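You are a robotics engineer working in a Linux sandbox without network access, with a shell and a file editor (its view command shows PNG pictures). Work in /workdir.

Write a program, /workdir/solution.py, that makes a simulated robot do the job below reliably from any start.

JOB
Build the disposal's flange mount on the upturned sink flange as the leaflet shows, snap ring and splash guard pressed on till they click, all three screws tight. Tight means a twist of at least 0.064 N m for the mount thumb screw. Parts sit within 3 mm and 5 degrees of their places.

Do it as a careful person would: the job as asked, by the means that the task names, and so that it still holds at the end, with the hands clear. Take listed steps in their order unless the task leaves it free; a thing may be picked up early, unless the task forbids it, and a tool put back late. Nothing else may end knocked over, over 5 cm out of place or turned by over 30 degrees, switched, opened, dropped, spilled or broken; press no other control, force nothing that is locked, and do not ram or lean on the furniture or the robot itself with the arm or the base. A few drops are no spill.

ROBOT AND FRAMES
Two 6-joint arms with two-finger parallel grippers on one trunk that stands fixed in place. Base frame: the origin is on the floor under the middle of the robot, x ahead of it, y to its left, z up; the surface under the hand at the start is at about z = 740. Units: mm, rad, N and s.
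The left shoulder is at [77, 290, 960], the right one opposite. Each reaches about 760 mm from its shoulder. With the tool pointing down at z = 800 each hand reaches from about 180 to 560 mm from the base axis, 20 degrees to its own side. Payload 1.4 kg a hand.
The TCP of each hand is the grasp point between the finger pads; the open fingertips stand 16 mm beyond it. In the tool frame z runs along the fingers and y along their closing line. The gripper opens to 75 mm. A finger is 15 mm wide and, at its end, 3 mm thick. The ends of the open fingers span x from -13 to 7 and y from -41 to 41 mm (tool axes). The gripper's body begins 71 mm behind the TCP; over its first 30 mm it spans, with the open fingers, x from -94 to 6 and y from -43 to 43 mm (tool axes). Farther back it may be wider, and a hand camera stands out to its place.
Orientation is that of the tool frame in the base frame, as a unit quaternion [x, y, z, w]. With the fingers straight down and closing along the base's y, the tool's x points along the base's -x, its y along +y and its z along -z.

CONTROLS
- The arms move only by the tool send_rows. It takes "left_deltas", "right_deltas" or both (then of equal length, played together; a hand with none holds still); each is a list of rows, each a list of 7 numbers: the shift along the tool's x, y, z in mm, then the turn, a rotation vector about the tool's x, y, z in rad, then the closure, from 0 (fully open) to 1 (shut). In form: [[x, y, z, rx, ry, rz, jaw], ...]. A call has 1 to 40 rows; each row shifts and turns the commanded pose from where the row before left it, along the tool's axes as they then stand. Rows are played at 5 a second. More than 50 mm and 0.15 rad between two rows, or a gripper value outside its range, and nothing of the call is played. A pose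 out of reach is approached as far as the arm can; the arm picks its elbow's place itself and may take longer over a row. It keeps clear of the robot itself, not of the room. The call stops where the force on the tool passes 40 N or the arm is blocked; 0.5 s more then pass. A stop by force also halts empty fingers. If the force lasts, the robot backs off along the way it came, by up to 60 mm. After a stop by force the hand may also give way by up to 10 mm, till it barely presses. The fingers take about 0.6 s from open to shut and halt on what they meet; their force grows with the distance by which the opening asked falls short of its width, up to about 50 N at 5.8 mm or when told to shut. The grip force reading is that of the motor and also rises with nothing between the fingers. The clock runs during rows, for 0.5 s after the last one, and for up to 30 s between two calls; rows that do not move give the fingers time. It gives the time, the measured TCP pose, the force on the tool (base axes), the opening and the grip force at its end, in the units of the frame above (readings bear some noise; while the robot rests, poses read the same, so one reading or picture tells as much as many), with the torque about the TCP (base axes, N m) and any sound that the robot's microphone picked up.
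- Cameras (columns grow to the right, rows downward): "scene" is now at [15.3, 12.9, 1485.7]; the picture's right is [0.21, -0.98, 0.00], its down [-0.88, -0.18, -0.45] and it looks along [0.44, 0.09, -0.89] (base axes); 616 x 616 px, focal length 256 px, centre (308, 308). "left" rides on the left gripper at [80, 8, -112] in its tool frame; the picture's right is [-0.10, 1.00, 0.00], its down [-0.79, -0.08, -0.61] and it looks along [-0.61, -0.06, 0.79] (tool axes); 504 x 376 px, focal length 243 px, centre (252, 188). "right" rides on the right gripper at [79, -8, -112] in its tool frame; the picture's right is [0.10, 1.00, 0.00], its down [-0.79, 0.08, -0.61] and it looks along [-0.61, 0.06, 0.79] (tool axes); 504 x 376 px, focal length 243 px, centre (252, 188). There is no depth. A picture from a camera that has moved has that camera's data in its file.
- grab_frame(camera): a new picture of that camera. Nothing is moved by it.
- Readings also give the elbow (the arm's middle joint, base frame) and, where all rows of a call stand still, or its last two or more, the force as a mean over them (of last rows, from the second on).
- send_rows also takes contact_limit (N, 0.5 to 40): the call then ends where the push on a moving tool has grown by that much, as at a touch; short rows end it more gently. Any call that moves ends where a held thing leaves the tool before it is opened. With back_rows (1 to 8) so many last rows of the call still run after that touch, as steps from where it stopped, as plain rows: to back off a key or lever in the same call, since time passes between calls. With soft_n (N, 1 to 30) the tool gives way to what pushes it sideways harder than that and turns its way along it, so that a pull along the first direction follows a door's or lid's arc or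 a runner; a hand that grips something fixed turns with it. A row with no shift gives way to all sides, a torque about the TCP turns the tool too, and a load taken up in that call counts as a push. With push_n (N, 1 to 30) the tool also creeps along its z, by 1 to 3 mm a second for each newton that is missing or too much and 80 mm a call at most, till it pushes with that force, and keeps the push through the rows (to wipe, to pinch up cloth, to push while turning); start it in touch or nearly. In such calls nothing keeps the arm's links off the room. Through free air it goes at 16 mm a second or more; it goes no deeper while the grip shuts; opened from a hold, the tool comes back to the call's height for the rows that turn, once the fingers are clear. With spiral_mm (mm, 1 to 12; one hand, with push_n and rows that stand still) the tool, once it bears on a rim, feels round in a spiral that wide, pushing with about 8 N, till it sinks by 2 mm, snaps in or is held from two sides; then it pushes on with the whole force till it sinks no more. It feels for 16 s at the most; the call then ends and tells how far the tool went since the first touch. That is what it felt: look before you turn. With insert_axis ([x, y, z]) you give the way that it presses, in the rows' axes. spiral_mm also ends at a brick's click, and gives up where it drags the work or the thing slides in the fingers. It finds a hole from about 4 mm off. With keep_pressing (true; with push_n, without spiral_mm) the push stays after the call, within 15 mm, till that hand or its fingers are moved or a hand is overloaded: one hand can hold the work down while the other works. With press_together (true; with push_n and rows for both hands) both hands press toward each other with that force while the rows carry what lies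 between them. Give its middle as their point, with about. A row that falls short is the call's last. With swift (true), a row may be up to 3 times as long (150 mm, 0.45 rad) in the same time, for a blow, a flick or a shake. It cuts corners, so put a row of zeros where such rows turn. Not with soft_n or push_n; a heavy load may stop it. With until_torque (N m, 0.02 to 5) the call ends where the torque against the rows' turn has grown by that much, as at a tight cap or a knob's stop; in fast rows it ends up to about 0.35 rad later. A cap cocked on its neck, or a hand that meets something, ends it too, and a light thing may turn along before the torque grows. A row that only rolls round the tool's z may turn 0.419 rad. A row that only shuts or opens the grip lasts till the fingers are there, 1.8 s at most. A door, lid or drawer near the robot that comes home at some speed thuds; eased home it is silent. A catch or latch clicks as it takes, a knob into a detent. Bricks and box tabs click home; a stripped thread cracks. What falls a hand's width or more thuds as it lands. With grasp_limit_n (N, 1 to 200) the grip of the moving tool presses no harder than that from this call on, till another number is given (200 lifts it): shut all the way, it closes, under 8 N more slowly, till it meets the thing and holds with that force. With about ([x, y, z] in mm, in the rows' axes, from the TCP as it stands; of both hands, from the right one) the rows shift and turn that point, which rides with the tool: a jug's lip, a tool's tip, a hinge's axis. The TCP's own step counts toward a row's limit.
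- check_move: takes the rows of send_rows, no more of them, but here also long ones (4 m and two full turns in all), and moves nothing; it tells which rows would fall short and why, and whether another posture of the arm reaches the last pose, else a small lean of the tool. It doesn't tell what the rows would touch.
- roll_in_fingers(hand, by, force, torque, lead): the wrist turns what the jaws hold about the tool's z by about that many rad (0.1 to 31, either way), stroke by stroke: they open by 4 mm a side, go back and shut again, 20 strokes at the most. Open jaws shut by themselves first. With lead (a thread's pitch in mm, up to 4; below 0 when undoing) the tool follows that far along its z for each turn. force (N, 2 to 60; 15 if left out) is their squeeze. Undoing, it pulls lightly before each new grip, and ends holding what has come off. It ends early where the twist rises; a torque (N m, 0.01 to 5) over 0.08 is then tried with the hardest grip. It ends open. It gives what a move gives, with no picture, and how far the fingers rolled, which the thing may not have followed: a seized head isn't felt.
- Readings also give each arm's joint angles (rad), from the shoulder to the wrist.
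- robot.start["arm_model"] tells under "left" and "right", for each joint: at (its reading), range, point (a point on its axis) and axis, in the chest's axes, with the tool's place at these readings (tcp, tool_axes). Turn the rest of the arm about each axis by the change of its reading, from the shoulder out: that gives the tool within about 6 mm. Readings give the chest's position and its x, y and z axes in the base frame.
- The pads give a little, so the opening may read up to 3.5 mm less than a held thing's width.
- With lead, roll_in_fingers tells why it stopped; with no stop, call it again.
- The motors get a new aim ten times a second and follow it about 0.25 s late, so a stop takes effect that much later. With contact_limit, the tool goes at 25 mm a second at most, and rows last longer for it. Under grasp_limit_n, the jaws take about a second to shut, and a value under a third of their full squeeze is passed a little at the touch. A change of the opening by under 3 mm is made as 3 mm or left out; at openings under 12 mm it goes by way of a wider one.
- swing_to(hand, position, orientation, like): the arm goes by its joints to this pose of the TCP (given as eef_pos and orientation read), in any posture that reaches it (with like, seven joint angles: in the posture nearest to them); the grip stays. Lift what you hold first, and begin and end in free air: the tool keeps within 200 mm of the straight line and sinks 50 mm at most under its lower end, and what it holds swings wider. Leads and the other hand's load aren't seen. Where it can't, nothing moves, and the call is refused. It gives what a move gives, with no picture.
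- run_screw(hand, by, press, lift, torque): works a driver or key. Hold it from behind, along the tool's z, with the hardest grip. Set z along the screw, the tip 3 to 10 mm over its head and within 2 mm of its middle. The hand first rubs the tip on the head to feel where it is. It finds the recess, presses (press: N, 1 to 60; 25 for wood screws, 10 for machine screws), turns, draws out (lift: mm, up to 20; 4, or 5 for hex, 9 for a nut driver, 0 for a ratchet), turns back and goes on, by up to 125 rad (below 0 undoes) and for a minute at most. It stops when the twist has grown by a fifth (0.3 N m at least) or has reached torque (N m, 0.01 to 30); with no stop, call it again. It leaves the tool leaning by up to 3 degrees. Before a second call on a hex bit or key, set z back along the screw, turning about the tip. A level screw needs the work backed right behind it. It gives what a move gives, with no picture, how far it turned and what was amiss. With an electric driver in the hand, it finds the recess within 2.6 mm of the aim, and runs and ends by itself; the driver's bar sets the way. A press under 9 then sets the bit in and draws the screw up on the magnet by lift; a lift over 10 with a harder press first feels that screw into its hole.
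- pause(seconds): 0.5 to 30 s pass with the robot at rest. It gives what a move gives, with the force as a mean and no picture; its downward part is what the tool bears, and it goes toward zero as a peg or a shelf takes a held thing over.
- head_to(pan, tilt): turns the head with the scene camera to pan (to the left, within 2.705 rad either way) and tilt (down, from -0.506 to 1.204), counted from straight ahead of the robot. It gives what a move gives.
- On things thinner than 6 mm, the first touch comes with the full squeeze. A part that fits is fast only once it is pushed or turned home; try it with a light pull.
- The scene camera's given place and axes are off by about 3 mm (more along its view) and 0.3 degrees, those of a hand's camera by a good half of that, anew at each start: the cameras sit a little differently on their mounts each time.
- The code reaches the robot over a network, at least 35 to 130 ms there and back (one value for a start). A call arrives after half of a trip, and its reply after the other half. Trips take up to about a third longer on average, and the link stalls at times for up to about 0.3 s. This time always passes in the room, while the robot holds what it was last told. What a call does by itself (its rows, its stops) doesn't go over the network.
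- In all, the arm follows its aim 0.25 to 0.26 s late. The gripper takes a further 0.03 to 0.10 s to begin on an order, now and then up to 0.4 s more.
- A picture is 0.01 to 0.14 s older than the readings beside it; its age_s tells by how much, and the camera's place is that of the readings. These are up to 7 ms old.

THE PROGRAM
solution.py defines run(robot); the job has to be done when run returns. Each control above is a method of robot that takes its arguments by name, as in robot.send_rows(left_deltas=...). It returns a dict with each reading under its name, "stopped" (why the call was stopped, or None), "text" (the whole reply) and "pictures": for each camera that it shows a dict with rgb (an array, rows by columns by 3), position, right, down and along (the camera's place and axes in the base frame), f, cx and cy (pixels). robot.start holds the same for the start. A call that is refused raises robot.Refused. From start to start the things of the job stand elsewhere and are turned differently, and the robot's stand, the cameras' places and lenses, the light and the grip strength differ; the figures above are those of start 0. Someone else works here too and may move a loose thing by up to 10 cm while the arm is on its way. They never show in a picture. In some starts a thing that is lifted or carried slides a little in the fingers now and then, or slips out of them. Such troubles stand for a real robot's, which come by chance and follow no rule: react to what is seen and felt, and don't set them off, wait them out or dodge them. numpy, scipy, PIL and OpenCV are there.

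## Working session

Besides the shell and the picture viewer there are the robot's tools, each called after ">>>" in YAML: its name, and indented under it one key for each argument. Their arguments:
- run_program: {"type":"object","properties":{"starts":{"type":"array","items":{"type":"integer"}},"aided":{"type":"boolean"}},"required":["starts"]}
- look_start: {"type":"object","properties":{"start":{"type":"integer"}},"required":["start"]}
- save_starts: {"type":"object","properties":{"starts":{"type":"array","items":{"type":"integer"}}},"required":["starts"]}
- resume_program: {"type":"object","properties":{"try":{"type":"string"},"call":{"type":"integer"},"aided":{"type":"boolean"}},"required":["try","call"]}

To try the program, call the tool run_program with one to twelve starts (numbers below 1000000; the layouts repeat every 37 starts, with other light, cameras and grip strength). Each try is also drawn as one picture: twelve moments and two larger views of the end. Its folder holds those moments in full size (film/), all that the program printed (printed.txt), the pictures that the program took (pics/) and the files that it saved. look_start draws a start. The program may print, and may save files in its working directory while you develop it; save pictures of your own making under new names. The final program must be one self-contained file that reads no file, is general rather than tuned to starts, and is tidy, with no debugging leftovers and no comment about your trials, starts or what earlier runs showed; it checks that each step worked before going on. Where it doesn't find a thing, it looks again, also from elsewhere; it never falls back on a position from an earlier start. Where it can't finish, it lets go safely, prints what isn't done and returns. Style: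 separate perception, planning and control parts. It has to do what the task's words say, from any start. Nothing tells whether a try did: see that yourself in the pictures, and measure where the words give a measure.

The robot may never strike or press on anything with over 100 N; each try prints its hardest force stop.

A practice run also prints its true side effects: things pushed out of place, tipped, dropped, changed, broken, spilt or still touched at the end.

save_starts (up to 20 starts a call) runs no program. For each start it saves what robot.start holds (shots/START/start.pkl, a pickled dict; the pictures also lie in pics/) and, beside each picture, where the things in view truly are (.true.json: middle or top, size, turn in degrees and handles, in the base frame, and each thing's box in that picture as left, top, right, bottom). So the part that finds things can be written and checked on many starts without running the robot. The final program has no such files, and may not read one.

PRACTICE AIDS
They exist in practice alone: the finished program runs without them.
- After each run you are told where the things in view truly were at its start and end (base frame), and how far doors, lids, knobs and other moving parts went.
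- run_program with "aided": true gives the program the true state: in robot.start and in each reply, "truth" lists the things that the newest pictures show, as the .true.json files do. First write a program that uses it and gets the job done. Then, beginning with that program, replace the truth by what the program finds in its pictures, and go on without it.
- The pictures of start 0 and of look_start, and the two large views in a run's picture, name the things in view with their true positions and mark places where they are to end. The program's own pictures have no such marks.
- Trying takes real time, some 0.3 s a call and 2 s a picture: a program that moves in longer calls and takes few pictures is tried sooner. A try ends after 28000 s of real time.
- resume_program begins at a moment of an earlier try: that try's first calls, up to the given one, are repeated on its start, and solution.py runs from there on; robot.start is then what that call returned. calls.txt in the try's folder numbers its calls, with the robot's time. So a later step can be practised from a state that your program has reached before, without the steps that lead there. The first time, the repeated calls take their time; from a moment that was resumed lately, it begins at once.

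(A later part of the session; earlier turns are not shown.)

```bash
cd /workdir; cat src/a_geometry.py src/b_shapes.py
```

```text
"""Builds the disposal's flange mount on the upturned sink flange.

Units are mm, rad and N. A pose is a 4 x 4 matrix. The parts of this file:
geometry, perception, planning, control, and the job itself.
"""
import itertools
import math

import cv2
import numpy as np
from scipy.spatial.transform import Rotation

# ======================================================================
# Geometry
# ======================================================================

TABLE = 740.0
UP = np.array([0.0, 0.0, 1.0])
DEG = math.pi / 180


def rotation(vector):
    return cv2.Rodrigues(np.array(vector, float))[0]


def rotation_vector(matrix):
    return Rotation.from_matrix(matrix[:3, :3]).as_rotvec()


def pose(matrix=np.eye(3), place=(0, 0, 0)):
    result = np.eye(4)
    result[:3, :3], result[:3, 3] = matrix[:3, :3], place
    return result


def shift(x, y, z):
    return pose(place=(x, y, z))


def turn(x=0.0, y=0.0, z=0.0):
    return pose(rotation((x, y, z)))


def level(x, y, z, yaw):
    return pose(rotation((0, 0, yaw)), (x, y, z))


def inverse(frame):
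    return pose(frame[:3, :3].T, -frame[:3, :3].T @ frame[:3, 3])


def apply(frame, points):
    return np.asarray(points, float) @ frame[:3, :3].T + frame[:3, 3]


def nudged(frame, step):
    """The frame, shifted by step[:3] and turned about its origin by step[3:]."""
    return pose(rotation(step[3:]) @ frame[:3, :3], frame[:3, 3] + step[:3])


def offset(frame, origin):
    """The step that nudges origin to frame."""
    return np.r_[frame[:3, 3] - origin[:3, 3], rotation_vector(frame[:3, :3] @ origin[:3, :3].T)]


def yaw_of(frame):
    return math.atan2(frame[1, 0] - frame[0, 1], frame[0, 0] + frame[1, 1])


def tilt_of(frame):
    return math.acos(min(1.0, abs(frame[2, 2])))


def wrap(angle, period=2 * math.pi):
    return (angle + period / 2) % period - period / 2


def norm(vector):
    return float(np.linalg.norm(vector))


DOWN = turn(y=math.pi)


# ======================================================================
# Perception: what the things look like
# ======================================================================

# How an edge differs from its outside, in brightness, warmth and greenness.
ANY, BRIGHT, DARK = (0, 0, 0), (1, 0, 0), (-1, 0, 0)
WARM, COOL, NOT_GREEN, BLACK = (0, 1, 0), (0, -1, 0), (0, 0, -1), (-0.8, 0, -0.6)
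# An edge counts always, where its wall faces the camera, or where it faces away.
ALWAYS, FRONT, BACK = 0, 1, -1


class Shape:
    """Points on a thing's edges, and the solid rings that may hide them.

    Key edges belong to the marks that tell how the thing is turned; folds counts the turns that look alike.
    """

    def __init__(self, folds=0):
        self.rows, self.posts, self.solids = np.zeros((0, 14)), [], []
        self.folds, self.mark, self.skin = folds, None, None

    def _add(self, points, tangents, normals, look, side, key):
        tail = np.tile([*look, side, key], (len(points), 1))
        self.rows = np.vstack([self.rows, np.hstack([points, tangents, normals, tail])])

    def circle(self, radius, z, look, side=ALWAYS, centre=(0, 0), hole=False, key=False):
        count = max(12, int(round(radius)) * 2)
        angle = np.arange(count) * 2 * math.pi / count
        out = np.c_[np.cos(angle), np.sin(angle), 0 * angle]
        self._add(radius * out + [*centre, z], np.cross(UP, out), -out if hole else out, look, side, key)

    def line(self, start, end, normal, look, side=ALWAYS, count=5, key=False):
        start, end = np.array(start, float), np.array(end, float)
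        share = (np.arange(count)[:, None] + 1) / (count + 1)
        ones = np.ones((count, 1))
        self._add(start + share * (end - start), ones * (end - start) / norm(end - start),
                  ones * normal, look, side, key)

    def square(self, half, z, look, side, count=20):
        for out in (-1, 1):
            self.line((out * half, -half, z), (out * half, half, z), (out, 0, 0), look, side, count)
            self.line((-half, out * half, z), (half, out * half, z), (0, out, 0), look, side, count)

    def wall(self, radius, bottom, top, look, **options):
        """The outline of a round wall: its foot in front and its top behind."""
        self.circle(radius, bottom, look, FRONT, **options)
        self.circle(radius, top, look, BACK, **options)

    def post(self, radius, bottom, top, look, centre=(0, 0), count=5, key=False):
        """An upright cylinder, whose side edges depend on the viewpoint."""
        self.posts.append((np.array(centre, float), radius, bottom, top, look, count, key))

    def solid(self, inner, outer, bottom, top, centre=(0, 0)):
        self.solids.append((np.array(centre, float), inner, outer, bottom, top))

    def colour(self, radius, z, low, high):
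        """A circle on the thing's face, and the bounds of the brightness, warmth and greenness there."""
        angle = np.arange(36) * 10 * DEG
        self.skin = np.c_[radius * np.cos(angle), radius * np.sin(angle), z + 0 * angle], low, high

    def hides(self, points, eye, slack=0.3, count=None):
        hidden, ray = np.zeros(len(points), bool), eye - points
        rise = np.where(np.abs(ray[:, 2]) < 1e-6, 1e-6, ray[:, 2])
        for centre, inner, outer, bottom, top in self.solids[:count]:
            a, b = (bottom + slack - points[:, 2]) / rise, (top - slack - points[:, 2]) / rise
            enter, leave = np.maximum(np.minimum(a, b), 0), np.minimum(np.maximum(a, b), 1)
            start, run = points[:, :2] - centre, ray[:, :2]
            closest = np.clip(-(start * run).sum(1) / ((run * run).sum(1) + 1e-9), enter, leave)
            near, first, last = (np.hypot(*(start + run * t[:, None]).T) for t in (closest, enter, leave))
            hidden |= (leave > enter) & (near < outer - slack) & (np.maximum(first, last) > inner + slack)
        return hidden

    def edges(self, eye):
        """The rows of the edge points that can be seen from eye."""
        sides = Shape()
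        for centre, radius, bottom, top, look, count, key in self.posts:
            towards = eye[:2] - centre
            if norm(towards) > 3 * radius:
                for sign in (-1, 1):
                    angle = math.atan2(towards[1], towards[0]) + sign * math.acos(radius / norm(towards))
                    out = np.array([math.cos(angle), math.sin(angle)])
                    foot = centre + radius * out
                    sides.line((*foot, bottom), (*foot, top), (*out, 0), look, count=count, key=key)
        rows = np.vstack([self.rows, sides.rows])
        facing = ((eye - rows[:, :3]) * rows[:, 6:9]).sum(1)
        return rows[(rows[:, 12] * facing >= 0) & ~self.hides(rows[:, :3], eye)]


NECK_RADIUS, NECK_BORE, NECK_TOP = 42.0, 39.0, 74.0
LUG_RING, LUG_TOP = 56.7, 16.0
LUG_ANGLES = np.array([90, 210, 330]) * DEG
SCREW_LENGTH, HEAD_FOOT = 50.5, 42.0
ANYTHING = (-1, -1, -1), (2, 1, 1)


def board_shape():
    shape = Shape(folds=4)
    shape.square(100, 30, WARM, BACK)
    shape.square(100, 0, WARM, FRONT, count=10)
    shape.square(82, 32, COOL, BACK)
    shape.square(82, 30, COOL, FRONT)
    shape.circle(NECK_BORE, NECK_TOP, BRIGHT, hole=True, key=True)
    shape.solid(NECK_BORE, NECK_RADIUS, 30, NECK_TOP)
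    shape.colour(91, 30, *ANYTHING)
    return shape


def tabbed_ring_shape(inner, outer, half_width, tab_inner, tab_outer, height, look, colours):
    """A flat ring with an upright tab on its x axis."""
    shape, thickness, middle = Shape(folds=1), 2.8, (tab_inner + tab_outer) / 2
    shape.wall(outer, 0, thickness, look)
    shape.wall(inner, 0, thickness, look, hole=True)
    shape.solid(inner, outer, 0, thickness)
    section = [(middle, z) for z in np.arange(4, height - 0.5, 1.0)]
    for sign in (-1, 1):
        y, out = sign * half_width, (0, sign, 0)
        shape.line((middle, y, thickness), (middle, y, height), out, look, count=4, key=True)
        if tab_inner > outer:
            shape.line((outer, y, 0), (tab_outer, y, 0), out, look, FRONT, key=True)
            shape.line((outer, y, thickness), (tab_inner, y, thickness), out, look, BACK, key=True)
            section += [(r, 1.5) for r in np.linspace(outer + 3, middle, 5)]
    shape.line((tab_outer, -half_width, height), (tab_outer, half_width, height), (1, 0, 0), look, BACK, key=True)
    shape.line((tab_inner, -half_width, height), (tab_inner, half_width, height), (-1, 0, 0), look, BACK, key=True)
    shape.mark = np.array(section), 0.0, half_width / middle, look
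    shape.colour((inner + outer) / 2, thickness, *colours)
    return shape


def backup_ring_shape():
    shape = Shape()
    shape.circle(68.5, 12.5, ANY)
    shape.circle(64.8, 12.5, ANY, FRONT, hole=True)
    shape.circle(64.8, 2.5, ANY, FRONT, hole=True)
    shape.wall(42.9, 0.3, 2.5, ANY, hole=True)
    shape.solid(42.9, 68.5, 0, 2.5)
    shape.solid(64.8, 68.5, 0, 12.5)
    shape.colour(50, 2.5, *ANYTHING)
    return shape


def mounting_ring_shape():
    shape, foot, top = Shape(folds=3), 0.9, LUG_TOP - 0.9
    centres = LUG_RING * np.c_[np.cos(LUG_ANGLES), np.sin(LUG_ANGLES)]
    for radius, hole in ((50.6, False), (42.5, True)):
        shape.wall(radius, foot, top, WARM, hole=hole)
        shape.circle(radius, top, BRIGHT, FRONT, hole=hole)
    shape.solid(42.5, 50.6, 0, top)
    for centre in centres:
        shape.wall(7, foot, top, WARM, centre=centre, key=True)
        shape.circle(7, top, BRIGHT, FRONT, centre, key=True)
        shape.circle(3.2, top - 1, BRIGHT, centre=centre, hole=True, key=True)
        shape.post(7, 0, top, WARM, centre, count=3, key=True)
        shape.solid(4.2, 7, 0, top, centre)
    places = shape.rows[:, :2]
    off_wall = np.linalg.norm(places, axis=1) > 51.1
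    off_lugs = np.linalg.norm(places[:, None] - centres, axis=2).min(1) > 7.5
    shape.rows = shape.rows[np.where(shape.rows[:, 13] > 0, off_wall, off_lugs)]
    section = [(r, z) for r in (53, 55, 58, 60) for z in (top, 10, 5)]
    shape.mark = np.array(section), LUG_ANGLES[0], 6 / LUG_RING, WARM
    shape.colour(46.5, top, *ANYTHING)
    return shape


def guard_shape():
    shape = Shape()
    shape.wall(42.5, 8, 11.2, BLACK)
    shape.circle(38.2, 21, BLACK, BACK)
    shape.circle(38.2, 21, BRIGHT, FRONT)
    shape.circle(33, 21, BRIGHT, FRONT, hole=True)
    shape.circle(33, 3.5, DARK, FRONT, hole=True)
    shape.wall(5.4, 0, 3.5, ANY, hole=True)
    shape.solid(33, 38.2, 0, 21)
    shape.solid(33, 42.5, 8, 11.2)
    shape.solid(5.4, 33, 0, 3.5)
    shape.colour(20, 3.5, *ANYTHING)
    return shape


def screw_shape(sleeve=False):
    shape = Shape()
    shape.circle(9.7, SCREW_LENGTH, ANY)
    shape.circle(9.7, HEAD_FOOT, ANY, FRONT)
    shape.post(9.7, HEAD_FOOT, SCREW_LENGTH, ANY, count=3)
    shape.post(2.8, 17, HEAD_FOOT, ANY, count=7)
    shape.circle(5, 17, ANY)
    shape.solid(-1, 9.7, HEAD_FOOT, SCREW_LENGTH)
    shape.solid(-1, 2.8, 0, SCREW_LENGTH)
    shape.solid(-1, 5, 15, 17)
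    if sleeve:
        shape.post(7.3, -3, 15, BLACK)
        shape.wall(7.3, -3, 15, BLACK)
    else:
        shape.post(2.8, 0, 15, ANY, count=6)
        shape.circle(2.5, 0, ANY, FRONT)
    shape.colour(5, SCREW_LENGTH, *ANYTHING)
    return shape


BOARD, BACKUP_RING, MOUNTING_RING, GUARD = board_shape(), backup_ring_shape(), mounting_ring_shape(), guard_shape()
GASKET = tabbed_ring_shape(42.0, 60.1, 8.1, 72.6, 75.8, 16, WARM, ANYTHING)
SNAP_RING = tabbed_ring_shape(42.55, 47, 7.2, 45, 48.3, 14.5, BLACK, ANYTHING)
SCREW, SCREW_IN_SLEEVE = screw_shape(), screw_shape(sleeve=True)


def finger_shape(opening):
    shape = Shape()
    for sign in (-1, 1):
        def at(x, y, z):
            return x, sign * (opening / 2 + y), z
        shape.line(at(6.6, 2.08, 14), at(6.4, 6.21, -8), (0, sign, 0), DARK, count=12)
        shape.line(at(6.6, 7.34, -14), at(6.6, 20.35, -45), (0, sign, 0), DARK, count=12)
        shape.line(at(-16.3, -0.28, 0), at(-44, 1.67, -30), (0, -sign, 0), DARK, count=12)
        shape.line(at(4.6, 0.3, 16.4), at(4.6, 2.2, 16.4), (0.8, 0, 0.6), DARK, count=3)
    return shape
```

```bash
cd /workdir; cat src/c_view.py src/d_find.py
```

```text
# ======================================================================
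# Perception: pictures and edge fits
# ======================================================================

# The left hand's outline in its own picture, with the jaws open and shut.
HAND_OPEN = np.array([(188, 160), (165, 190), (95, 252), (82, 274), (130, 345), (150, 376), (370, 376),
                      (410, 335), (446, 276), (412, 230), (340, 175), (317, 149), (313, 165), (328, 262),
                      (258, 268), (258, 300), (194, 300), (194, 175)], float)
HAND_SHUT = np.array([(250, 155), (238, 182), (188, 245), (148, 278), (130, 345), (150, 376), (385, 376),
                      (398, 335), (385, 290), (312, 238), (264, 182), (253, 155), (250, 170), (252, 262),
                      (252, 268), (252, 300), (252, 300), (252, 170)], float)


class View:
    """A hand camera's picture with the camera's pose."""

    def __init__(self, picture, camera, side, opening):
        self.camera, self.focal = camera, picture["f"]
        self.middle = np.array([picture["cx"], picture["cy"]], float)
        image = cv2.GaussianBlur(picture["rgb"].astype(np.float32), (0, 0), 0.6)
        red, green, blue = cv2.split(image)
        total = red + green + blue + 30
        self.channels = np.dstack([np.sqrt(total / 765), (red - blue) / total,
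                                   (1.5 * green - 0.75 * (red + blue)) / total])
        self.size = np.array(image.shape[1::-1])
        outline = HAND_SHUT + (HAND_OPEN - HAND_SHUT) * opening / 75
        if side == "right":
            outline = outline * [-1, 1] + [self.size[0], 0]
        hand = cv2.fillPoly(np.zeros(image.shape[:2], np.uint8), [outline.round().astype(np.int32)], 1)
        self.blocked = cv2.dilate(hand, cv2.getStructuringElement(cv2.MORPH_ELLIPSE, (11, 11))) > 0
        self.blocked[:3] = self.blocked[-3:] = self.blocked[:, :3] = self.blocked[:, -3:] = True

    @property
    def eye(self):
        return self.camera[:3, 3]

    def project(self, points):
        local = (points - self.eye) @ self.camera[:3, :3]
        depth = np.where(local[..., 2:] > 10, local[..., 2:], 1e-3)
        return local[..., :2] / depth * self.focal + self.middle

    def ground(self, pixels, height):
        """Where the rays through these pixels meet a level; far away where they do not."""
        rays = np.concatenate([(pixels - self.middle) / self.focal, np.ones_like(pixels[..., :1])], -1)
        rays = rays @ self.camera[:3, :3].T
        return self.eye + rays * (height - self.eye[2]) / np.minimum(rays[..., 2:], -1e-3)

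    def shows(self, pixels):
        index = np.clip(pixels, 0, self.size - 1).astype(int)
        return ~self.blocked[index[..., 1], index[..., 0]]

    def sample(self, pixels):
        return cv2.remap(self.channels, np.clip(pixels - 0.5, -9, 999).astype(np.float32), None,
                         cv2.INTER_CUBIC, borderMode=cv2.BORDER_REPLICATE)

    def sees(self, points, others=()):
        """Which points are hidden neither by the hand nor by the others, given as shapes with their poses."""
        seen = self.shows(self.project(points))
        for other, place in others:
            back = inverse(place)
            seen &= ~other.hides(apply(back, points), apply(back, self.eye), slack=-1.0)
        return seen

    def expect(self, shape, frame, others=(), clip=True):
        """The edge points in view: their rows, pixels and outward directions."""
        rows = shape.edges(apply(inverse(frame), self.eye))
        if clip:
            rows = rows[self.sees(apply(frame, rows[:, :3]), others)]
        points = apply(frame, rows[:, :3])
        pixels = self.project(points)
        along = self.project(points + 0.1 * rows[:, 3:6] @ frame[:3, :3].T) - pixels
        outside = self.project(points + 0.1 * rows[:, 6:9] @ frame[:3, :3].T) - pixels
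        out = along[:, ::-1] * [1, -1] / (np.linalg.norm(along, axis=1, keepdims=True) + 1e-12)
        return rows, pixels, out * np.where((out * outside).sum(1, keepdims=True) < 0, -1, 1)

    def find_edges(self, looks, pixels, out, spread):
        """For each point, the distance to the likeliest edge across it, and a weight."""
        if not len(pixels):
            return np.zeros(0), np.zeros(0)
        reach = math.ceil(2.5 * spread) + 1.5
        steps = np.arange(-reach, reach + 0.1, 0.5)
        grid = pixels[:, None] + steps[None, :, None] * out[:, None]
        beside = (out[:, ::-1] * [1, -1])[:, None]
        profile = sum(self.sample(grid + k * beside) for k in (-1, 0, 1)) / 3
        change = profile[:, :-2] - profile[:, 2:]
        edge = np.where(looks.any(1)[:, None], (change * looks[:, None]).sum(2), np.linalg.norm(change, axis=2))
        before, here, after, steps = edge[:, :-2], edge[:, 1:-1], edge[:, 2:], steps[2:-2]
        peak = (here >= before) & (here > after) & (here > 0.01)
        merit = np.where(peak, np.sqrt(np.abs(here)) * np.exp(-0.5 * (steps / spread) ** 2), 0)
        best = (np.arange(len(pixels)), merit.argmax(1))
        bend = np.minimum(before[best] - 2 * here[best] + after[best], -1e-9)
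        distance = steps[best[1]] + np.clip(0.25 * (before[best] - after[best]) / bend, -0.5, 0.5)
        return distance, np.where(merit[best] > 0, np.minimum(1, here[best] / 0.035), 0)

    def sensitivity(self, points, out, origin):
        """How the points move across their edges as their thing is nudged."""
        local = (points - self.eye) @ self.camera[:3, :3]
        gain = np.c_[out, -(out * local[:, :2]).sum(1) / local[:, 2]] * self.focal / local[:, 2:]
        gain = gain @ self.camera[:3, :3].T
        return np.c_[gain, np.cross(points - origin, gain)]


class Fit:
    """A fitted pose, its information matrix, and the share of its edges that the picture bears out."""

    def __init__(self, view, shape, frame, information, agrees):
        self.view, self.shape, self.frame, self.information = view, shape, frame, information
        self.support = agrees.mean() if len(agrees) else 0.0
        self.share = len(agrees) / max(1, len(shape.edges(apply(inverse(frame), view.eye))))
        self.merit = self.support * min(1.0, 1.3 * self.share) ** 0.5

    def colour(self, others=()):
        points = apply(self.frame, self.shape.skin[0])
        points = points[self.view.sees(points, others)]
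        return np.median(self.view.sample(self.view.project(points)[None])[0], 0) if len(points) else None

    def has_colour(self, others=()):
        colour, (_, low, high) = self.colour(others), self.shape.skin
        return colour is not None and bool(np.all((low <= colour) & (colour <= high)))


def fit_shape(view, shape, frame, leeway, spreads=(4, 2.5, 1.5, 1, 1), others=(), prior=None, pivot=None, keys=True):
    """Fits a shape to the picture's edges.

    Leeway is the spread of the three shifts and three turns away from the prior pose, along and about
    the axes of the pivot. Without keys, the marks that depend on the thing's turn are left out.
    """
    prior = frame if prior is None else prior
    pivot = shift(*prior[:3, 3]) if pivot is None else pivot
    axes, lever = pivot[:3, :3].T, pivot[:3, 3] - prior[:3, 3]
    motion = np.block([[axes, axes @ np.cross(np.eye(3), lever).T], [0 * axes, axes]])
    stiffness = motion.T @ np.diag(1 / np.array(leeway, float) ** 2) @ motion
    for spread in spreads:
        rows, pixels, out = view.expect(shape, frame, others)
        used = (rows[:, 13] == 0) | keys
        rows, pixels, out = rows[used], pixels[used], out[used]
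        distance, strength = view.find_edges(rows[:, 9:12], pixels, out, spread)
        target = pixels + distance[:, None] * out
        scale = max(0.35, 0.35 * spread)
        for _ in range(3):
            points = apply(frame, rows[:, :3])
            miss = ((target - view.project(points)) * out).sum(1)
            weight = strength / (1 + (miss / scale) ** 2) / (2 * scale) ** 2
            slope = view.sensitivity(points, out, frame[:3, 3])
            information = slope.T @ (slope * weight[:, None])
            pull = slope.T @ (weight * miss) + stiffness @ offset(prior, frame)
            frame = nudged(frame, np.linalg.solve(information + stiffness, pull))
    return Fit(view, shape, frame, information, (strength > 0.3) * np.exp(-0.5 * (miss / 0.7) ** 2))


# ======================================================================
# Perception: finding things
# ======================================================================

def likely_places(view, shape, frame, reach, count, keys=False):
    """The best few places within reach of a pose, at its height and attitude, by the edges around them."""
    coarse = float(np.clip(1.7 * view.focal / norm(view.eye - frame[:3, 3]), 1.0, 3.0))
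    smooth = cv2.GaussianBlur(view.channels, (0, 0), 0.8 * coarse)
    slopes = np.stack(np.gradient(smooth, axis=(1, 0)), -1) * coarse
    step, tile = round(2 * coarse), 24
    pixels = np.stack(np.meshgrid(np.arange(0, view.size[0], step), np.arange(0, view.size[1], step)), -1) + 0.5
    places = view.ground(pixels, frame[2, 3])
    wanted = np.linalg.norm(places - frame[:3, 3], axis=-1) < reach
    scores = np.zeros(wanted.shape, np.float32)
    for top, left in itertools.product(range(0, scores.shape[0], tile), range(0, scores.shape[1], tile)):
        area = np.s_[top:top + tile, left:left + tile]
        spots = places[area][wanted[area]]
        if not len(spots):
            continue
        rows, _, out = view.expect(shape, pose(frame, spots.mean(0)), clip=False)
        used = np.flatnonzero((rows[:, 13] == 0) | keys)
        used = used[np.linspace(0, len(used) - 1, min(len(used), 56)).astype(int)]
        looks, out = rows[used, 9:12], out[used]
        at = view.project(spots[:, None] + rows[used, :3] @ frame[:3, :3].T)
        seen, index = view.shows(at), np.clip(at, 0, view.size - 1).astype(int)
        slope = slopes[index[..., 1], index[..., 0]]
        across = -np.einsum("gncd,nd->gnc", slope, out)
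        along = np.linalg.norm(np.einsum("gncd,nd->gnc", slope, out[:, ::-1] * [1, -1]), axis=2)
        edge = np.where(looks.any(1), (across * looks).sum(2), np.linalg.norm(across, axis=2))
        votes = np.clip((edge - along) / 0.012, 0, 1) * seen
        scores[area][wanted[area]] = votes.sum(1) / np.maximum(seen.sum(1), 0.75 * len(used))
    peaks = np.flatnonzero((scores == cv2.dilate(scores, np.ones((5, 5)))) & (scores > 0.15))
    peaks = peaks[np.argsort(-scores.flat[peaks])[:count]]
    return [(scores.flat[peak], pose(frame, places.reshape(-1, 3)[peak])) for peak in peaks]


def search(view, shape, frame, reach, leeway, others=(), count=5, keys=False):
    """Fits of a shape within reach of a pose, the best first."""
    fits = [fit_shape(view, shape, place, leeway, (4, 3, 2, 1.5, 1, 1), others, keys=keys)
            for _, place in likely_places(view, shape, frame, reach, count, keys)]
    return sorted((fit for fit in fits if fit.has_colour(others)), key=lambda fit: -fit.merit)


def mark_profile(view, shape, frame, others=()):
    """For each degree by which the ring may be turned from its pose, how well its mark stands out there."""
    section, azimuth, half, look = shape.mark
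    angle = azimuth + np.arange(360) * DEG
    local = np.stack([np.outer(section[:, 0], np.cos(angle)), np.outer(section[:, 0], np.sin(angle)),
                      np.outer(section[:, 1], np.ones(360))], -1).reshape(-1, 3)
    eye, points = apply(inverse(frame), view.eye), apply(frame, local)
    behind = eye + (local - eye) * (eye[2] + 1) / (eye[2] - local[:, 2:])
    free = (view.sees(points, others) & ~shape.hides(behind, eye, slack=-0.8, count=1)).reshape(-1, 360)
    value = (view.sample(view.project(points).reshape(-1, 360, 2)) @ look * free).sum(0)
    half = round(half / DEG)

    def window(first, last):
        total, count = (sum(np.roll(row, -k) for k in range(first, last + 1)) for row in (value, free.sum(0)))
        return total / np.maximum(count, 1), count / len(section) / (last - first + 1)

    (inside, share), (before, share_before), (after, share_after) = (
        window(1 - half, half - 1), window(-2 * half - 3, -half - 2), window(half + 2, 2 * half + 3))
    profile = (inside - (before + after) / 2 - 0.3 * np.abs(before - after)) \
        * np.sqrt(np.minimum(share, np.minimum(share_before, share_after)))
    return np.tile(profile.reshape(shape.folds, -1).sum(0), shape.folds)


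def slit_profile(view, frame):
    """For each degree by which the guard may be turned from its pose, how well its eight slits show there."""
    angle, radius = np.arange(360) * DEG, np.arange(12.0, 30.0)
    local = np.stack([np.outer(radius, np.cos(angle)), np.outer(radius, np.sin(angle)),
                      np.full((len(radius), 360), 3.0)], -1).reshape(-1, 3)
    points = apply(frame, local)
    free = view.sees(points) & ~GUARD.hides(local, apply(inverse(frame), view.eye), slack=-1.5, count=2)
    free = free.reshape(-1, 360)
    free &= np.roll(free, 5, 1) & np.roll(free, -5, 1)
    colour = view.sample(view.project(points).reshape(-1, 360, 2))
    line = ((colour - (np.roll(colour, 5, 1) + np.roll(colour, -5, 1)) / 2) * free[..., None]).sum(0)
    profile = np.linalg.norm(line, axis=1) / len(radius)
    return np.tile(profile.reshape(8, -1).sum(0), 8)
```

```bash
cd /workdir; cat src/g_arm.py src/k_hand.py
```

```text
# ======================================================================
# Planning: the arm's model
# ======================================================================

def twist(axis, point, angle):
    matrix = rotation(axis * angle)
    return pose(matrix, point - matrix @ point)


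class Kinematics:
    """One arm as its motors read it: a turret, three joints in a plane, and a wrist."""

    def __init__(self, model, chest):
        self.moving = [i for i, axis in enumerate(model["axis"]) if norm(axis) > 0.5]
        self.rest, self.limits, points, axes = (np.array(model[k], float)[self.moving]
                                                for k in ("at", "range", "point", "axis"))
        self.points, self.axes = points + chest, axes / np.linalg.norm(axes, axis=1, keepdims=True)
        self.tool = pose(Rotation.from_matrix(np.array(model["tool_axes"]).T).as_matrix(),
                         np.array(model["tcp"]) + chest)
        self.base = self.points[0]
        along = np.linalg.lstsq(np.c_[self.axes[4], -self.axes[5]], self.points[5] - self.points[4], rcond=None)[0]
        wrist = self.points[4] + along[0] * self.axes[4]
        self.wrist = apply(inverse(self.tool), wrist)
        self.ahead = np.cross(self.axes[1], UP)
        chain = np.diff([*self.points[:4], wrist], axis=0)
        self.links = chain @ self.ahead + 1j * chain[:, 2]

    def forward(self, joints):
        """The tool's pose, and a point on each joint's axis with that axis."""
        frame, points, axes = np.eye(4), [], []
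        for point, axis, angle in zip(self.points, self.axes, joints - self.rest):
            points.append(apply(frame, point))
            axes.append(frame[:3, :3] @ axis)
            frame = frame @ twist(axis, point, angle)
        return frame @ self.tool, np.array(points), np.array(axes)

    def solve(self, target):
        """The joint angles for a pose with the elbow up, or None beyond the arm's length."""
        wrist = apply(target, self.wrist) - self.base
        heading = math.atan2(wrist[1], wrist[0])
        ahead = np.array([math.cos(heading), math.sin(heading), 0])
        pointing, resting = target[:3, 2], self.tool[:3, 2]
        pitch = -np.angle(complex(pointing @ ahead, pointing[2]) / complex(resting @ self.ahead, resting[2]))
        span = complex(wrist @ ahead, wrist[2]) - self.links[0] - self.links[3] * np.exp(-1j * pitch)
        upper, fore, length = abs(self.links[1]), abs(self.links[2]), abs(span)
        if not 30 < length < upper + fore - 0.01:
            return None
        raised = np.angle(span) + math.acos((upper ** 2 + length ** 2 - fore ** 2) / (2 * upper * length))
        shoulder = -wrap(raised - np.angle(self.links[1]))
        elbow = -wrap(np.angle((span - upper * np.exp(1j * raised)) / self.links[2])) - shoulder
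        turret = wrap(heading - math.atan2(self.ahead[1], self.ahead[0])) * self.axes[0, 2]
        left = rotation(self.axes[1] * -pitch) @ rotation(self.axes[0] * -turret) @ target[:3, :3]
        swing = math.atan2(np.cross(resting, left[:, 2]) @ self.axes[4], resting @ left[:, 2])
        roll = rotation_vector(rotation(self.axes[4] * -swing) @ left @ self.tool[:3, :3].T) @ self.axes[5]
        joints = self.rest + [turret, shoulder, elbow, pitch - shoulder - elbow, swing, roll]
        joints[5] = wrap(joints[5])
        return joints

    def margin(self, joints):
        """How far the joints are from their limits and the elbow from being straight."""
        if joints is None:
            return -1.0
        return min((joints - self.limits[:, 0]).min(), (self.limits[:, 1] - joints).min(), joints[2] - 0.3)


class Calibration:
    """Learns where the tool truly is from pictures of things that lie level at a known height.

    Unknown are the joints' zeros, the wrist's sag, the shoulder's pose and the camera's mount,
    and for each labelled thing its place and turn on the table.
    """

    SPREAD = np.array([0.005, 0.02, 0.02, 0.05, 0.05, 0.025, 0.007, 0.007,
                       3, 3, 5, 0.008, 0.012, 0.002, 0.6, 0.6, 0.8, 0.002, 0.002, 0.002])
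    EXPECTED = np.array([0, 0.018, -0.01, 0, 0, 0, 0.011, 0.019, 0, 0, 0, 0, -0.012, 0, 0, 0, 0, 0, 0, 0])
    SLACK = np.array([0.0033, 0.0005, 0, 0.0002, 0.0008, 0.0008])
    NOISE = np.diag(np.array([0.8, 0.8, 1.2, 0.003, 0.003, 0.003]) ** 2)

    def __init__(self, kinematics, mount):
        self.kinematics, self.mount = kinematics, mount
        self.values, self.sightings, self.places = self.EXPECTED.copy(), [], {}

    def _model(self, joints, strain):
        tool, points, axes = self.kinematics.forward(joints)
        weight = np.cross(apply(tool, (-35, 0, -100)) - points[3:5], (0, 0, -0.01))
        load = (weight * axes[3:5]).sum(1)
        angles = self.values[:6] - self.SLACK * strain
        angles[3:5] += self.values[6:8] * load
        error = shift(*self.values[8:11]) @ twist(self.values[11:14], points[0], 1.0)
        for axis, point, angle in zip(axes, points, angles):
            error = error @ twist(axis, point, angle)
        return error @ tool, points, axes, load

    def tool(self, joints, strain=0.0):
        """The tool's true pose; strain is the way, from -1 to 1, that each motor last pulled."""
        return self._model(joints, strain)[0]

    def camera(self, tool):
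        return tool @ nudged(self.mount, self.values[14:20])

    def joints_for(self, target, strain=0.0, guess=None):
        joints = self.kinematics.solve(target) if guess is None else guess
        for _ in range(3):
            if joints is None:
                return None
            joints = self.kinematics.solve(
                self.kinematics.forward(joints)[0] @ inverse(self.tool(joints, strain)) @ target)
        return joints

    def learn(self, joints, strain, camera, fit, height, label):
        covariance = 3 * np.linalg.inv(fit.information + 1e-4 * np.eye(6)) + self.NOISE
        self.places.setdefault(label, level(*fit.frame[:2, 3], height, yaw_of(fit.frame)))
        self.sightings.append((joints, strain, inverse(camera) @ fit.frame, np.linalg.inv(covariance), label))
        for robust in (False, True, True):
            self._improve(robust)

    def _improve(self, robust):
        labels, count = list(self.places), len(self.values)
        size = count + 3 * len(labels)
        normal, pull = 1e-6 * np.eye(size), np.zeros(size)
        normal[:count, :count] += np.diag(1 / self.SPREAD ** 2)
        pull[:count] = (self.EXPECTED - self.values) / self.SPREAD ** 2
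        for joints, strain, seen, weight, label in self.sightings:
            tool, points, axes, load = self._model(joints, strain)
            camera = self.camera(tool)
            frame = camera @ seen
            miss, place = offset(frame, self.places[label]), frame[:3, 3]
            slope, column = np.zeros((6, size)), count + 3 * labels.index(label)
            slope[:, :6] = np.c_[np.cross(axes, place - points), axes].T
            slope[:, 6:8] = slope[:, 3:5] * load
            for first, basis, pivot in ((8, np.eye(3), points[0]), (14, tool[:3, :3].T, camera[:3, 3])):
                slope[:3, first:first + 3] = basis.T
                slope[:, first + 3:first + 6] = np.c_[np.cross(basis, place - pivot), basis].T
            slope[[0, 1, 5], [column, column + 1, column + 2]] = -1
            if robust:
                weight = weight / (1 + miss @ weight @ miss / 20)
            normal += slope.T @ weight @ slope
            pull -= slope.T @ weight @ miss
        step = np.linalg.solve(normal, pull)
        self.values = self.values + step[:count]
        for label, (x, y, yaw) in zip(labels, step[count:].reshape(-1, 3)):
            self.places[label] = nudged(self.places[label], np.array([x, y, 0, 0, 0, yaw]))


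# ======================================================================
# Control: one hand
# ======================================================================

class Trouble(Exception):
    """A step did not work."""


class Hand:
    """Moves one tool to true poses, allowing for the arm's errors and friction."""

    LAG = np.array([4.5, 11, 9, 6, 8, 7]) / 1000

    def __init__(self, robot, side):
        self.robot, self.side = robot, side
        self.kinematics = Kinematics(robot.start["arm_model"][side], np.array(robot.start["chest position"]))
        self._read(robot.start)
        self.aim, self.closure = self.reading, 1 - min(self.opening, 75) / 75
        self.way = np.zeros(6)
        self.sag = np.zeros(6)
        picture = robot.start["pictures"][side]
        axes = Rotation.from_matrix(np.c_[picture["right"], picture["down"], picture["along"]]).as_matrix()
        self.calibration = Calibration(self.kinematics, inverse(self.reading) @ pose(axes, picture["position"]))

    def _read(self, reply):
        self.reply = reply
        self.reading = pose(Rotation.from_quat(reply[self.side + "_orientation"]).as_matrix(),
                            reply[self.side + "_eef_pos"])
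        self.opening = reply[self.side + "_gripper_width"]
        self.force = np.array(reply[self.side + "_contact_force"])
        self.joints = self.kinematics.solve(self.reading)
        if self.joints is None:
            self.joints = np.array(reply[self.side + "_joint angles"])[self.kinematics.moving]

    @property
    def tool(self):
        return self.calibration.tool(self.joints, self.way)

    def look(self):
        picture = self.robot.grab_frame(camera=self.side)["pictures"][self.side]
        return View(picture, self.calibration.camera(self.tool), self.side, self.opening)

    def margin(self, target):
        return self.kinematics.margin(self.calibration.joints_for(target, guess=self.joints))

    def joints_for(self, target):
        joints = self.calibration.joints_for(target, self.way, self.joints)
        if self.kinematics.margin(joints) < 0:
            raise Trouble(f"the {self.side} hand cannot reach {target[:3, 3].round()}")
        return joints

    def send(self, aims, rest=0, **options):
        """Plays rows through these aims, which are poses as the motors read them."""
        rows, last, pace = [], self.aim, 2.5 if options.get("swift") else 1
        for aim in aims:
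            step = inverse(last) @ aim
            parts = math.ceil(max(1e-6, norm(step[:3, 3]) / 45, norm(rotation_vector(step)) / 0.148) / pace)
            start, change = last, offset(aim, last)
            for part in range(1, parts + 1):
                point = nudged(start, change * part / parts)
                step, last = inverse(last) @ point, point
                rows.append([*map(float, step[:3, 3]), *map(float, rotation_vector(step)), float(self.closure)])
        rows += [[0, 0, 0, 0, 0, 0, float(self.closure)]] * rest
        for first in range(0, len(rows), 40):
            self._read(self.robot.send_rows(**{self.side + "_deltas": rows[first:first + 40]}, **options))
            if self.reply["stopped"] or "out of reach" in self.reply["text"]:
                self.aim = self.reading
                return False
        self.aim = last
        return True

    def _lead(self):
        return self.LAG * self.way + self.sag

    def follow(self, path, rest=1, **options):
        """Moves through joint angles, each motor leading by what its friction takes."""
        aims, turning, travelled = [], self.joints.copy(), np.zeros(6)
        for joints in path:
            change = joints - turning
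            onward = change * self.way > 0
            back = ~onward & (np.abs(change) > 0.002)
            travelled = np.where(back, 0, travelled) + np.abs(change) * (onward | back)
            self.way = np.where(back, np.sign(change), self.way)
            turning = np.where(onward | back, joints, turning)
            aims.append(self.kinematics.forward(joints + self._lead())[0])
        arrived = self.send(aims, rest, **options)
        return arrived, travelled

    def steps_to(self, target, stride=25.0, start=None):
        start = self.tool if start is None else start
        change = offset(target, start)
        count = max(1, math.ceil(norm(change[:3]) / stride), math.ceil(norm(change[3:]) * 250 / stride))
        return [self.joints_for(nudged(start, change * k / count)) for k in range(1, count + 1)]

    def move(self, target, stride=25.0, **options):
        """Goes straight to a pose; tells whether it was not stopped."""
        return self.follow(self.steps_to(target, stride), **options)[0]

    def swing(self, target, stride=25.0):
        """Goes to a pose by the joints, never sinking under the lower end."""
        start, goal, first = self.joints, self.joints_for(target), self.tool
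        count = max(1, math.ceil(norm(target[:3, 3] - first[:3, 3]) / stride),
                    math.ceil(np.abs(goal - start).max() * 250 / stride))
        path = []
        for k in range(1, count + 1):
            joints = start + (goal - start) * k / count
            frame = self.calibration.tool(joints)
            frame[2, 3] = max(frame[2, 3], min(first[2, 3], target[2, 3]))
            lifted = self.calibration.joints_for(frame, guess=joints)
            path.append(lifted if self.kinematics.margin(lifted) > 0 and k < count else joints)
        if not self.follow(path)[0]:
            raise Trouble(f"the {self.side} hand was stopped on its way")

    def travel(self, target, height):
        """Goes up to a clear height, across, and down to a pose."""
        def raised(frame):
            return shift(0, 0, max(0.0, height - frame[2, 3])) @ frame
        if self.tool[2, 3] < height - 5:
            self.move(raised(self.tool))
        self.swing(raised(target))
        if target[2, 3] < height:
            self.move(target)

    def settle(self, target, tolerance=0.5, run_up=15.0, tries=5, point=(0, 0, 0)):
        """Comes down on a pose again and again, till the given point of the tool stops on its mark."""
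        above = self.joints_for(shift(0, 0, run_up) @ target)
        change = self.joints_for(target) - above
        way = np.where(np.abs(change) > 0.004, np.sign(change), [1, 1, -1, -1, 1, 1])
        goal = self.calibration.joints_for(target, way, self.joints)
        start = goal - way * np.maximum(np.abs(change), [0.012, 0.025, 0.025, 0.02, 0.02, 0.02])
        for attempt in range(tries):
            self.follow([self.joints_for(shift(0, 0, run_up / 2) @ self.tool), start - 0.004 * way], rest=1)
            self.way = way
            self.send([self.kinematics.forward(start + (goal - start) * k / 3 + self._lead())[0] for k in range(4)], 1)
            self.sag += np.clip(goal - self.joints, -0.03, 0.03) / min(3.0, attempt + 1.3)
            miss = apply(self.tool, point) - apply(target, point)
            LOG('   settle', attempt, 'miss', miss, 'f', self.force)
            if norm(miss[:2]) < tolerance and abs(miss[2]) < 2 * tolerance:
                return True
        return False

    def grip(self, opening, **options):
        self.closure, self.sag = 1 - opening / 75, np.zeros(6)
        self.send([], 1, **options)
```

```bash
cd /workdir; cat dev/devtools.py dev/x0.py dev/lib.py
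```

```text
import pickle, sys, os
np.set_printoptions(precision=2, suppress=True, linewidth=200)
_out = open('out.txt', 'w')
def LOG(*a): print(*a, file=_out); _out.flush()
def truth(d, name): return [t for t in d['truth'] if t['name'] == name]
ORIGIN = {'upturned sink flange': (0, 0, -37), 'mounting ring tray': (0, 0, -11), 'backup ring tray': (0, 0, -6), 'mounting ring': (0, -6.5, -8), 'backup ring': (0, 0, -6),
          'fiber gasket': (-8, 0, -8), 'snap ring': (-1, 0, -7.5), 'splash guard': (0, 0, -10.5), 'mount thumb screw': (0, 0, -25.5)}
def true_frame(t): return level(*t['centre'], t['yaw'] * DEG) @ shift(*ORIGIN[t['name']])
def fmt(T): return '[%.1f %.1f %.1f | yaw %.1f tilt %.1f,%.1f]' % (*T[:3, 3], yaw_of(T if T[2, 2] > 0 else T @ DOWN) / DEG, *(T[:2, 2] * np.sign(T[2, 2]) / DEG))
class Spy:
    """counts calls, logs texts, keeps truth and pictures"""
    def __init__(s, robot): s.r = robot; s.start = robot.start; s.Refused = robot.Refused; s.n = 0; s.truth = None; s.npic = 0; s.clock = 0
    def __getattr__(s, k):
        def call(**kw):
            s.n += 1
            d = getattr(s.r, k)(**kw)
            if k == 'grab_frame': s.truth = d.get('truth'); s.pic = list(d['pictures'].values())[0]; s.npic += 1
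            else:
                s.clock = d.get('clock', s.clock)
                extra = [l for l in d['text'].split('\n') if not l.startswith(('clock', 'left_', 'right_', 'chest', 'head pan', 'left joints allow', 'right joints allow', 'stops so far'))]
                if extra or d['stopped']: LOG('   [%d t=%.0f %s %s]' % (s.n, s.clock, k, {a: b for a, b in kw.items() if 'deltas' not in a}), d['stopped'], extra)
            return d
        return call
def save_view(robot, view, name, items=()):
    im = cv2.resize(robot.pic['rgb'], None, fx=2, fy=2, interpolation=cv2.INTER_CUBIC)
    for shape, frame, *o in items:
        rows, px, out = view.expect(shape, frame, *o)
        for (u, v), r in zip(px, rows): cv2.circle(im, (int((u * 2 - .5) * 16), int((v * 2 - .5) * 16)), 12, (255, 0, 255) if not r[13] else (0, 255, 255), -1, cv2.LINE_AA, 4)
    cv2.imwrite('v%04d_%s.jpg' % (robot.n, name), im[::-1, ::-1, ::-1], [cv2.IMWRITE_JPEG_QUALITY, 92])
def gaze(point, yaw, pitch, dist, side, ang=20, roll=0):
    R = turn(z=yaw * DEG) @ turn(y=-pitch * DEG) @ turn(x=roll * DEG) @ DOWN
    ray = R[:3, :3] @ [-math.sin(ang * DEG), 0, math.cos(ang * DEG)]
    return pose(R, np.array(point) - dist * ray - R[:3, :3] @ [80, 0, -112])
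def rough(view, shape, guess, leeway, reach=24, step=12, **k):
    g = np.arange(-reach, reach + 1, step)
    f = max((fit_shape(view, shape, nudged(guess, np.r_[dx, dy, 0, 0, 0, 0]), leeway, (6, 4, 2.5, 1.5), **k) for dx in g for dy in g), key=lambda f: f.support * f.count ** .5)
    return fit_shape(view, shape, f.frame, leeway, (2.5, 1.5, 1, 1), prior=pose(guess, [*f.frame[:2, 3], guess[2, 3]]), **k)
def fingers(h):
    v = h.look(); v.blocked[:] = False
    f = fit_shape(v, finger_shape(h.opening), h.tool, [2, 2, 2, .002, .002, .002], (6, 4, 2.5, 1.5, 1, 1))
    h.calibration.mount = inverse(f.frame) @ v.camera
    LOG(h.side, 'fingers', f.support, offset(inverse(h.tool) @ f.frame, np.eye(4)))
def calibrate(robot, h, start):
    fingers(h)
    h.grip(0)
    sgn = 1 if h.side == 'left' else -1
    for name, shape, lst in (('upturned sink flange', BOARD, [(0, 10, 330), (-60, 10, 300), (60, 0, 300), (-sgn * 40, 30, 300), (-sgn * 110, 5, 290)]), ('backup ring tray' if sgn > 0 else 'mounting ring tray', TRAY, [(0, 10, 360), (-70, 0, 350), (70, 0, 350)])):
        g = true_frame(truth(start, name)[0])
        for y, p, d in lst:
            T = gaze(g[:3, 3] + [0, 0, 20], y, p, d, h.side)
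            if h.margin(T) < .05 or T[0, 3] < 225: LOG('skip', name, y, p); continue
            h.travel(T, 880); v = h.look()
            f = rough(v, shape, g, [30, 30, 15, .06, .06, .1], 20, 20)
            LOG(h.side, name, 'support %.2f' % f.support, f.count, fmt(f.frame))
            if f.support > .55: h.calibration.learn(h.joints, h.way, v.camera, f, TABLE, name); g = h.calibration.places[name]
            save_view(robot, v, 'cal', [(shape, f.frame)])
    LOG(h.calibration.values * np.where(Calibration.SPREAD < .1, 1000, 1))
def park(h): h.travel(pose(DOWN, (290, 330 if h.side == 'left' else -330, 960)), 920)
def checkpoint(robot, L, R, name, **more):
    st = {h.side: {k: v for k, v in h.__dict__.items() if k not in ('robot', 'kinematics', 'calibration')} for h in (L, R)}
    for h in (L, R): st[h.side]['cal'] = {k: v for k, v in h.calibration.__dict__.items() if k != 'kinematics'}
    pickle.dump(dict(st=st, n=robot.n, start=robot.start, more=more), open(name + '.pkl', 'wb')); LOG('CHECKPOINT', name, 'call', robot.n)
def restore(robot, path):
    d = pickle.load(open(path, 'rb')); robot.start = d['start']; robot.n = d['n']; hs = []
    for side in ('left', 'right'):
        h = Hand(robot, side); h.calibration.__dict__.update(d['st'][side].pop('cal')); h.__dict__.update(d['st'][side]); hs.append(h)
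    return (*hs, d['more'])
def pinch(radius, azimuth, tips, flip, x=0):
    return turn(z=azimuth) @ shift(radius, 0, tips + 16) @ turn(z=flip * math.pi / 2) @ DOWN @ shift(-x, 0, 0)
def plan(h, part, seats, grasps):
    best = max(((min(h.margin(part @ g), h.margin(shift(0, 0, 100) @ part @ g), h.margin(s @ g), h.margin(shift(0, 0, 80) @ s @ g)), i, j) for i, g in enumerate(grasps) for j, s in enumerate(seats)))
    LOG('plan', best); return grasps[best[1]], seats[best[2]], best[0]
def tlog(robot, *names):
    for t in robot.truth or []:
        if t['name'] in names: LOG('     truth', t['name'], t['centre'], t['yaw'], t['tilt'], t['foot_top_z'])
def pick(robot, h, name, shape, part, g, opening, tilt=.03, yl=.1, **opt):
    h.grip(opening)
    h.travel(shift(0, 0, 70) @ part @ g, 880)
    v = h.look(); f = rough(v, shape, part, [20, 20, 5, tilt, tilt, yl], 12); part = f.frame; LOG(name, 'sup %.2f %.2f' % (f.support, f.key_support), fmt(part)); tlog(robot, name); save_view(robot, v, 'pre', [(shape, part)])
    h.move(shift(0, 0, 25) @ part @ g)
    v = h.look(); f = fit_shape(v, shape, part, [4, 4, 3, tilt, tilt, yl]); part = f.frame; LOG(name, 'sup %.2f %.2f' % (f.support, f.key_support), fmt(part)); save_view(robot, v, 'pre2', [(shape, part)])
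    h.settle(part @ g, 1.0, run_up=22, tries=3)
    v = h.look(); f = fit_shape(v, shape, part, [4, 4, 3, tilt, tilt, yl]); LOG(name, 'before grip', fmt(f.frame), 'err', offset(h.tool, f.frame @ g))
    h.grip(0, **opt); LOG('opening', h.opening, 'grip', h.reply[h.side + '_gripper_force'], 'f', h.force)
    h.move(shift(0, 0, 60) @ h.tool, 10); LOG('lifted opening', h.opening, 'f', h.force)
    return held(robot, h, name, shape, inverse(g))
def inhand(v, h, shape, rel, others=()):
    tip = h.tool @ shift(0, 0, 11); base = shift(0, 0, -11) @ rel
    fs = [fit_shape(v, shape, tip @ turn(*(np.array(a) * .08)) @ base, [4, 4, 4, .08, .08, .08], (4, 2.5, 1.5, 1), others) for a in itertools.product((0, -1, 1), repeat=3)]
    f = max(fs, key=lambda f: f.support * f.count ** .5)
    return fit_shape(v, shape, f.frame, [4, 4, 4, .08, .08, .08], (1.5, 1, 1), others)
def held(robot, h, name, shape, rel):
    v = h.look(); f = inhand(v, h, shape, rel); r = inverse(h.tool) @ f.frame
    LOG(name, 'held sup %.2f %.2f' % (f.support, f.key_support), fmt(f.frame), 'moved', offset(r, rel) * [1, 1, 1, 57, 57, 57]); tlog(robot, name); save_view(robot, v, 'held', [(shape, f.frame)])
    return r
def both(robot, h, name, shape, rel, board, tag='both'):
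    v = h.look(); f = inhand(v, h, shape, rel, [(BOARD, board)]); rel2 = inverse(h.tool) @ f.frame
    b = fit_shape(v, BOARD, board, [5, 5, 3, .01, .01, .03], others=[(shape, f.frame)])
    LOG(name, 'sup %.2f %.2f board %.2f %.2f n%d' % (f.support, f.key_support, b.support, b.key_support, b.count), fmt(b.frame), 'rel', fmt(inverse(b.frame) @ f.frame), 'slid', offset(rel2, rel) * [1, 1, 1, 57, 57, 57], 'f', h.force); tlog(robot, name, 'upturned sink flange')
    save_view(robot, v, tag, [(shape, f.frame), (BOARD, b.frame, [(shape, f.frame)])])
    return rel2, b.frame
def hover(robot, h, name, shape, rel, board, at, tol=.8):
    h.travel(board @ shift(0, 0, 25) @ at @ inverse(rel), 890)
    v = h.look(); board = rough(v, BOARD, board, [20, 20, 3, .01, .01, .1], 0, others=[(shape, h.tool @ rel)]).frame
    for k in range(2):
        rel, board = both(robot, h, name, shape, rel, board)
        h.settle(board @ at @ inverse(rel), tol, tries=6, point=rel[:3, 3])
    return both(robot, h, name, shape, rel, board)

def lug(angle, tips=4, x=2.5):
    return turn(z=angle) @ shift(LUG_RING + x, 0, tips + 16) @ DOWN
def untray(h):
    c = h.calibration; c.sightings = [s for s in c.sightings if 'tray' not in s[4]]; c.places = {k: v for k, v in c.places.items() if 'tray' not in k}
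    for _ in range(4): c._improve(True)
    LOG(c.values * np.where(Calibration.SPREAD < .1, 1000, 1))
def both(robot, h, name, shape, rel, board, tag='both'):
    v = h.look(); f = inhand(v, h, shape, rel, [(BOARD, board)]); rel2 = inverse(h.tool) @ f.frame
    b = fit_shape(v, BOARD, board, [5, 5, 3, .02, .02, .03], others=[(shape, f.frame)])
    LOG(name, 'sup %.2f %.2f board %.2f %.2f n%d' % (f.support, f.key_support, b.support, b.key_support, b.count), fmt(b.frame), 'rel', fmt(inverse(b.frame) @ f.frame), 'slid', offset(rel2, rel) * [1, 1, 1, 57, 57, 57], 'f', h.force); tlog(robot, name, 'upturned sink flange')
    save_view(robot, v, tag, [(shape, f.frame), (BOARD, b.frame, [(shape, f.frame)])])
    return rel2, b.frame
def look_board(robot, h, board, *names):
    v = h.look(); b = fit_shape(v, BOARD, board, [5, 5, 3, .02, .02, .03]); LOG('board %.2f %.2f' % (b.support, b.key_support), fmt(b.frame), 'tip', apply(inverse(b.frame) @ h.tool, (6.6, 0, 16)), 'f', h.force); tlog(robot, *names)
    save_view(robot, v, 'look', [(BOARD, b.frame)]); return b.frame
def resync(h):
    q = Rotation.from_matrix(h.reading[:3, :3]).as_quat()
    p = h.reading[:3, 3] + [0, 0, 0]
    h._read(h.robot.swing_to(hand=h.side, position=[float(x) for x in p], orientation=[float(x) for x in q])); h.aim = pose(Rotation.from_quat(q).as_matrix(), p)
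    LOG('resync', offset(h.reading, h.aim), h.force)
def push(robot, h, T, n, rows=15):
    h.send([], rows, push_n=n); t = h.reply['text']; LOG('push', n, h.force, [l for l in t.split('\n') if 'mean' in l]); return t
def restore2(robot, path, n, moved):
    now = robot.start; L, R, m = restore(robot, path); robot.n = n
    for h in (L, R):
        h._read(now)
        if h.side in moved: h.aim = h.reading
    return L, R, m
def lean(yaw, pitch, x=1.0, tips=0.0):
    return turn(z=yaw) @ shift(0, 0, tips) @ DOWN @ turn(y=pitch) @ shift(-x, 0, -16)
def screwfit(robot, h, rel, board, tag='scr'):
    v = h.look(); head = h.tool @ rel @ shift(0, 0, 46)
    S = Shape(); S.rows = SCREW.rows - np.r_[0, 0, 46, np.zeros(11)]; S.posts = [(c, r, b - 46, t - 46, *o) for c, r, b, t, *o in SCREW.posts]; S.solids = [(c, i, o, b - 46, t - 46) for c, i, o, b, t in SCREW.solids]
    f = fit_shape(v, S, head, [1.5, 1.5, .5, .04, .04, .001], (3, 2, 1.5, 1, 1)); fr = f.frame @ shift(0, 0, -46); rel2 = inverse(h.tool) @ fr
    b = fit_shape(v, BOARD, board, [5, 5, 3, .02, .02, .03])
    LOG('screw sup %.2f board %.2f' % (f.support, b.support), 'rel', fmt(inverse(b.frame) @ fr), 'slid', offset(rel2, rel) * [1, 1, 1, 57, 57, 57], 'f', h.force)
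    for t in truth({'truth': robot.truth}, 'mount thumb screw'):
        if t['centre'][2] > 790: LOG('     truth', t['centre'], t['yaw'], t['tilt'], t['foot_top_z'])
    save_view(robot, v, tag, [(SCREW, fr), (BOARD, b.frame)]); return rel2, b.frame
import pickle, glob, sys, time
from PIL import Image
for _f in sorted(glob.glob('/workdir/src/[a-y]_*.py')): exec(compile(open(_f).read(), _f, 'exec'))
np.set_printoptions(precision=2, suppress=True, linewidth=170)
def load(f):
    d = pickle.load(open(f, 'rb')); d['pic'] = list(d['pictures'].values())[0]; return d
def truth(d, name): return [t for t in d['truth'] if t['name'] == name]
def overlay(view, rgb, items, sc=3, crop=True, size=None):
    im = cv2.resize(rgb, None, fx=sc, fy=sc, interpolation=cv2.INTER_CUBIC); allp = []
    for shape, frame, *o in items:
        rows, px, out = view.expect(shape, frame, *o); allp.append(px)
        for (u, v), r in zip(px, rows): cv2.circle(im, (int((u * sc - .5) * 16), int((v * sc - .5) * 16)), 14, (255, 0, 255) if not r[13] else (0, 255, 255), -1, cv2.LINE_AA, 4)
    px = np.vstack(allp)
    if crop and len(px):
        a = np.maximum((px.min(0) - 8) * sc, 0).astype(int); b = ((px.max(0) + 8) * sc).astype(int); im = im[a[1]:b[1], a[0]:b[0]]
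    if size: k = size / max(im.shape[:2]); im = cv2.resize(im, None, fx=k, fy=k, interpolation=cv2.INTER_AREA if k < 1 else cv2.INTER_CUBIC)
    return im
def sheet(ims, cols, out='/workdir/m.png', rot=True, labels=None):
    H = max(m.shape[0] for m in ims); W = max(m.shape[1] for m in ims)
    o = np.zeros((H * ((len(ims) + cols - 1) // cols), W * cols, 3), np.uint8)
    for i, m in enumerate(ims):
        m = np.ascontiguousarray(m[::-1, ::-1] if rot else m)
        if labels: cv2.putText(m, str(labels[i]), (3, 14), 0, 0.5, (255, 255, 0), 1, cv2.LINE_AA)
        o[(i // cols) * H:(i // cols) * H + m.shape[0], (i % cols) * W:(i % cols) * W + m.shape[1]] = m
    Image.fromarray(o).save(out)
ORIGIN = {'upturned sink flange': (0, 0, -37), 'mounting ring': (0, -6.5, -8), 'backup ring': (0, 0, -6),'fiber gasket': (-8, 0, -8), 'snap ring': (-1, 0, -7.5), 'splash guard': (0, 0, -10.5), 'mount thumb screw': (0, 0, -25.5)}
def true_frame(t): return level(*t['centre'], t['yaw'] * DEG) @ shift(*ORIGIN[t['name']])
def fmt(T): return '[%.1f %.1f %.1f | yaw %.1f tilt %.1f,%.1f]' % (*T[:3, 3], yaw_of(T if T[2, 2] > 0 else T @ DOWN) / DEG, *(T[:2, 2] * np.sign(T[2, 2]) / DEG))
def rawview(pic, side, opening):
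    return View(pic, pose(Rotation.from_matrix(np.c_[pic['right'], pic['down'], pic['along']]).as_matrix(), pic['position']), side, opening)
```

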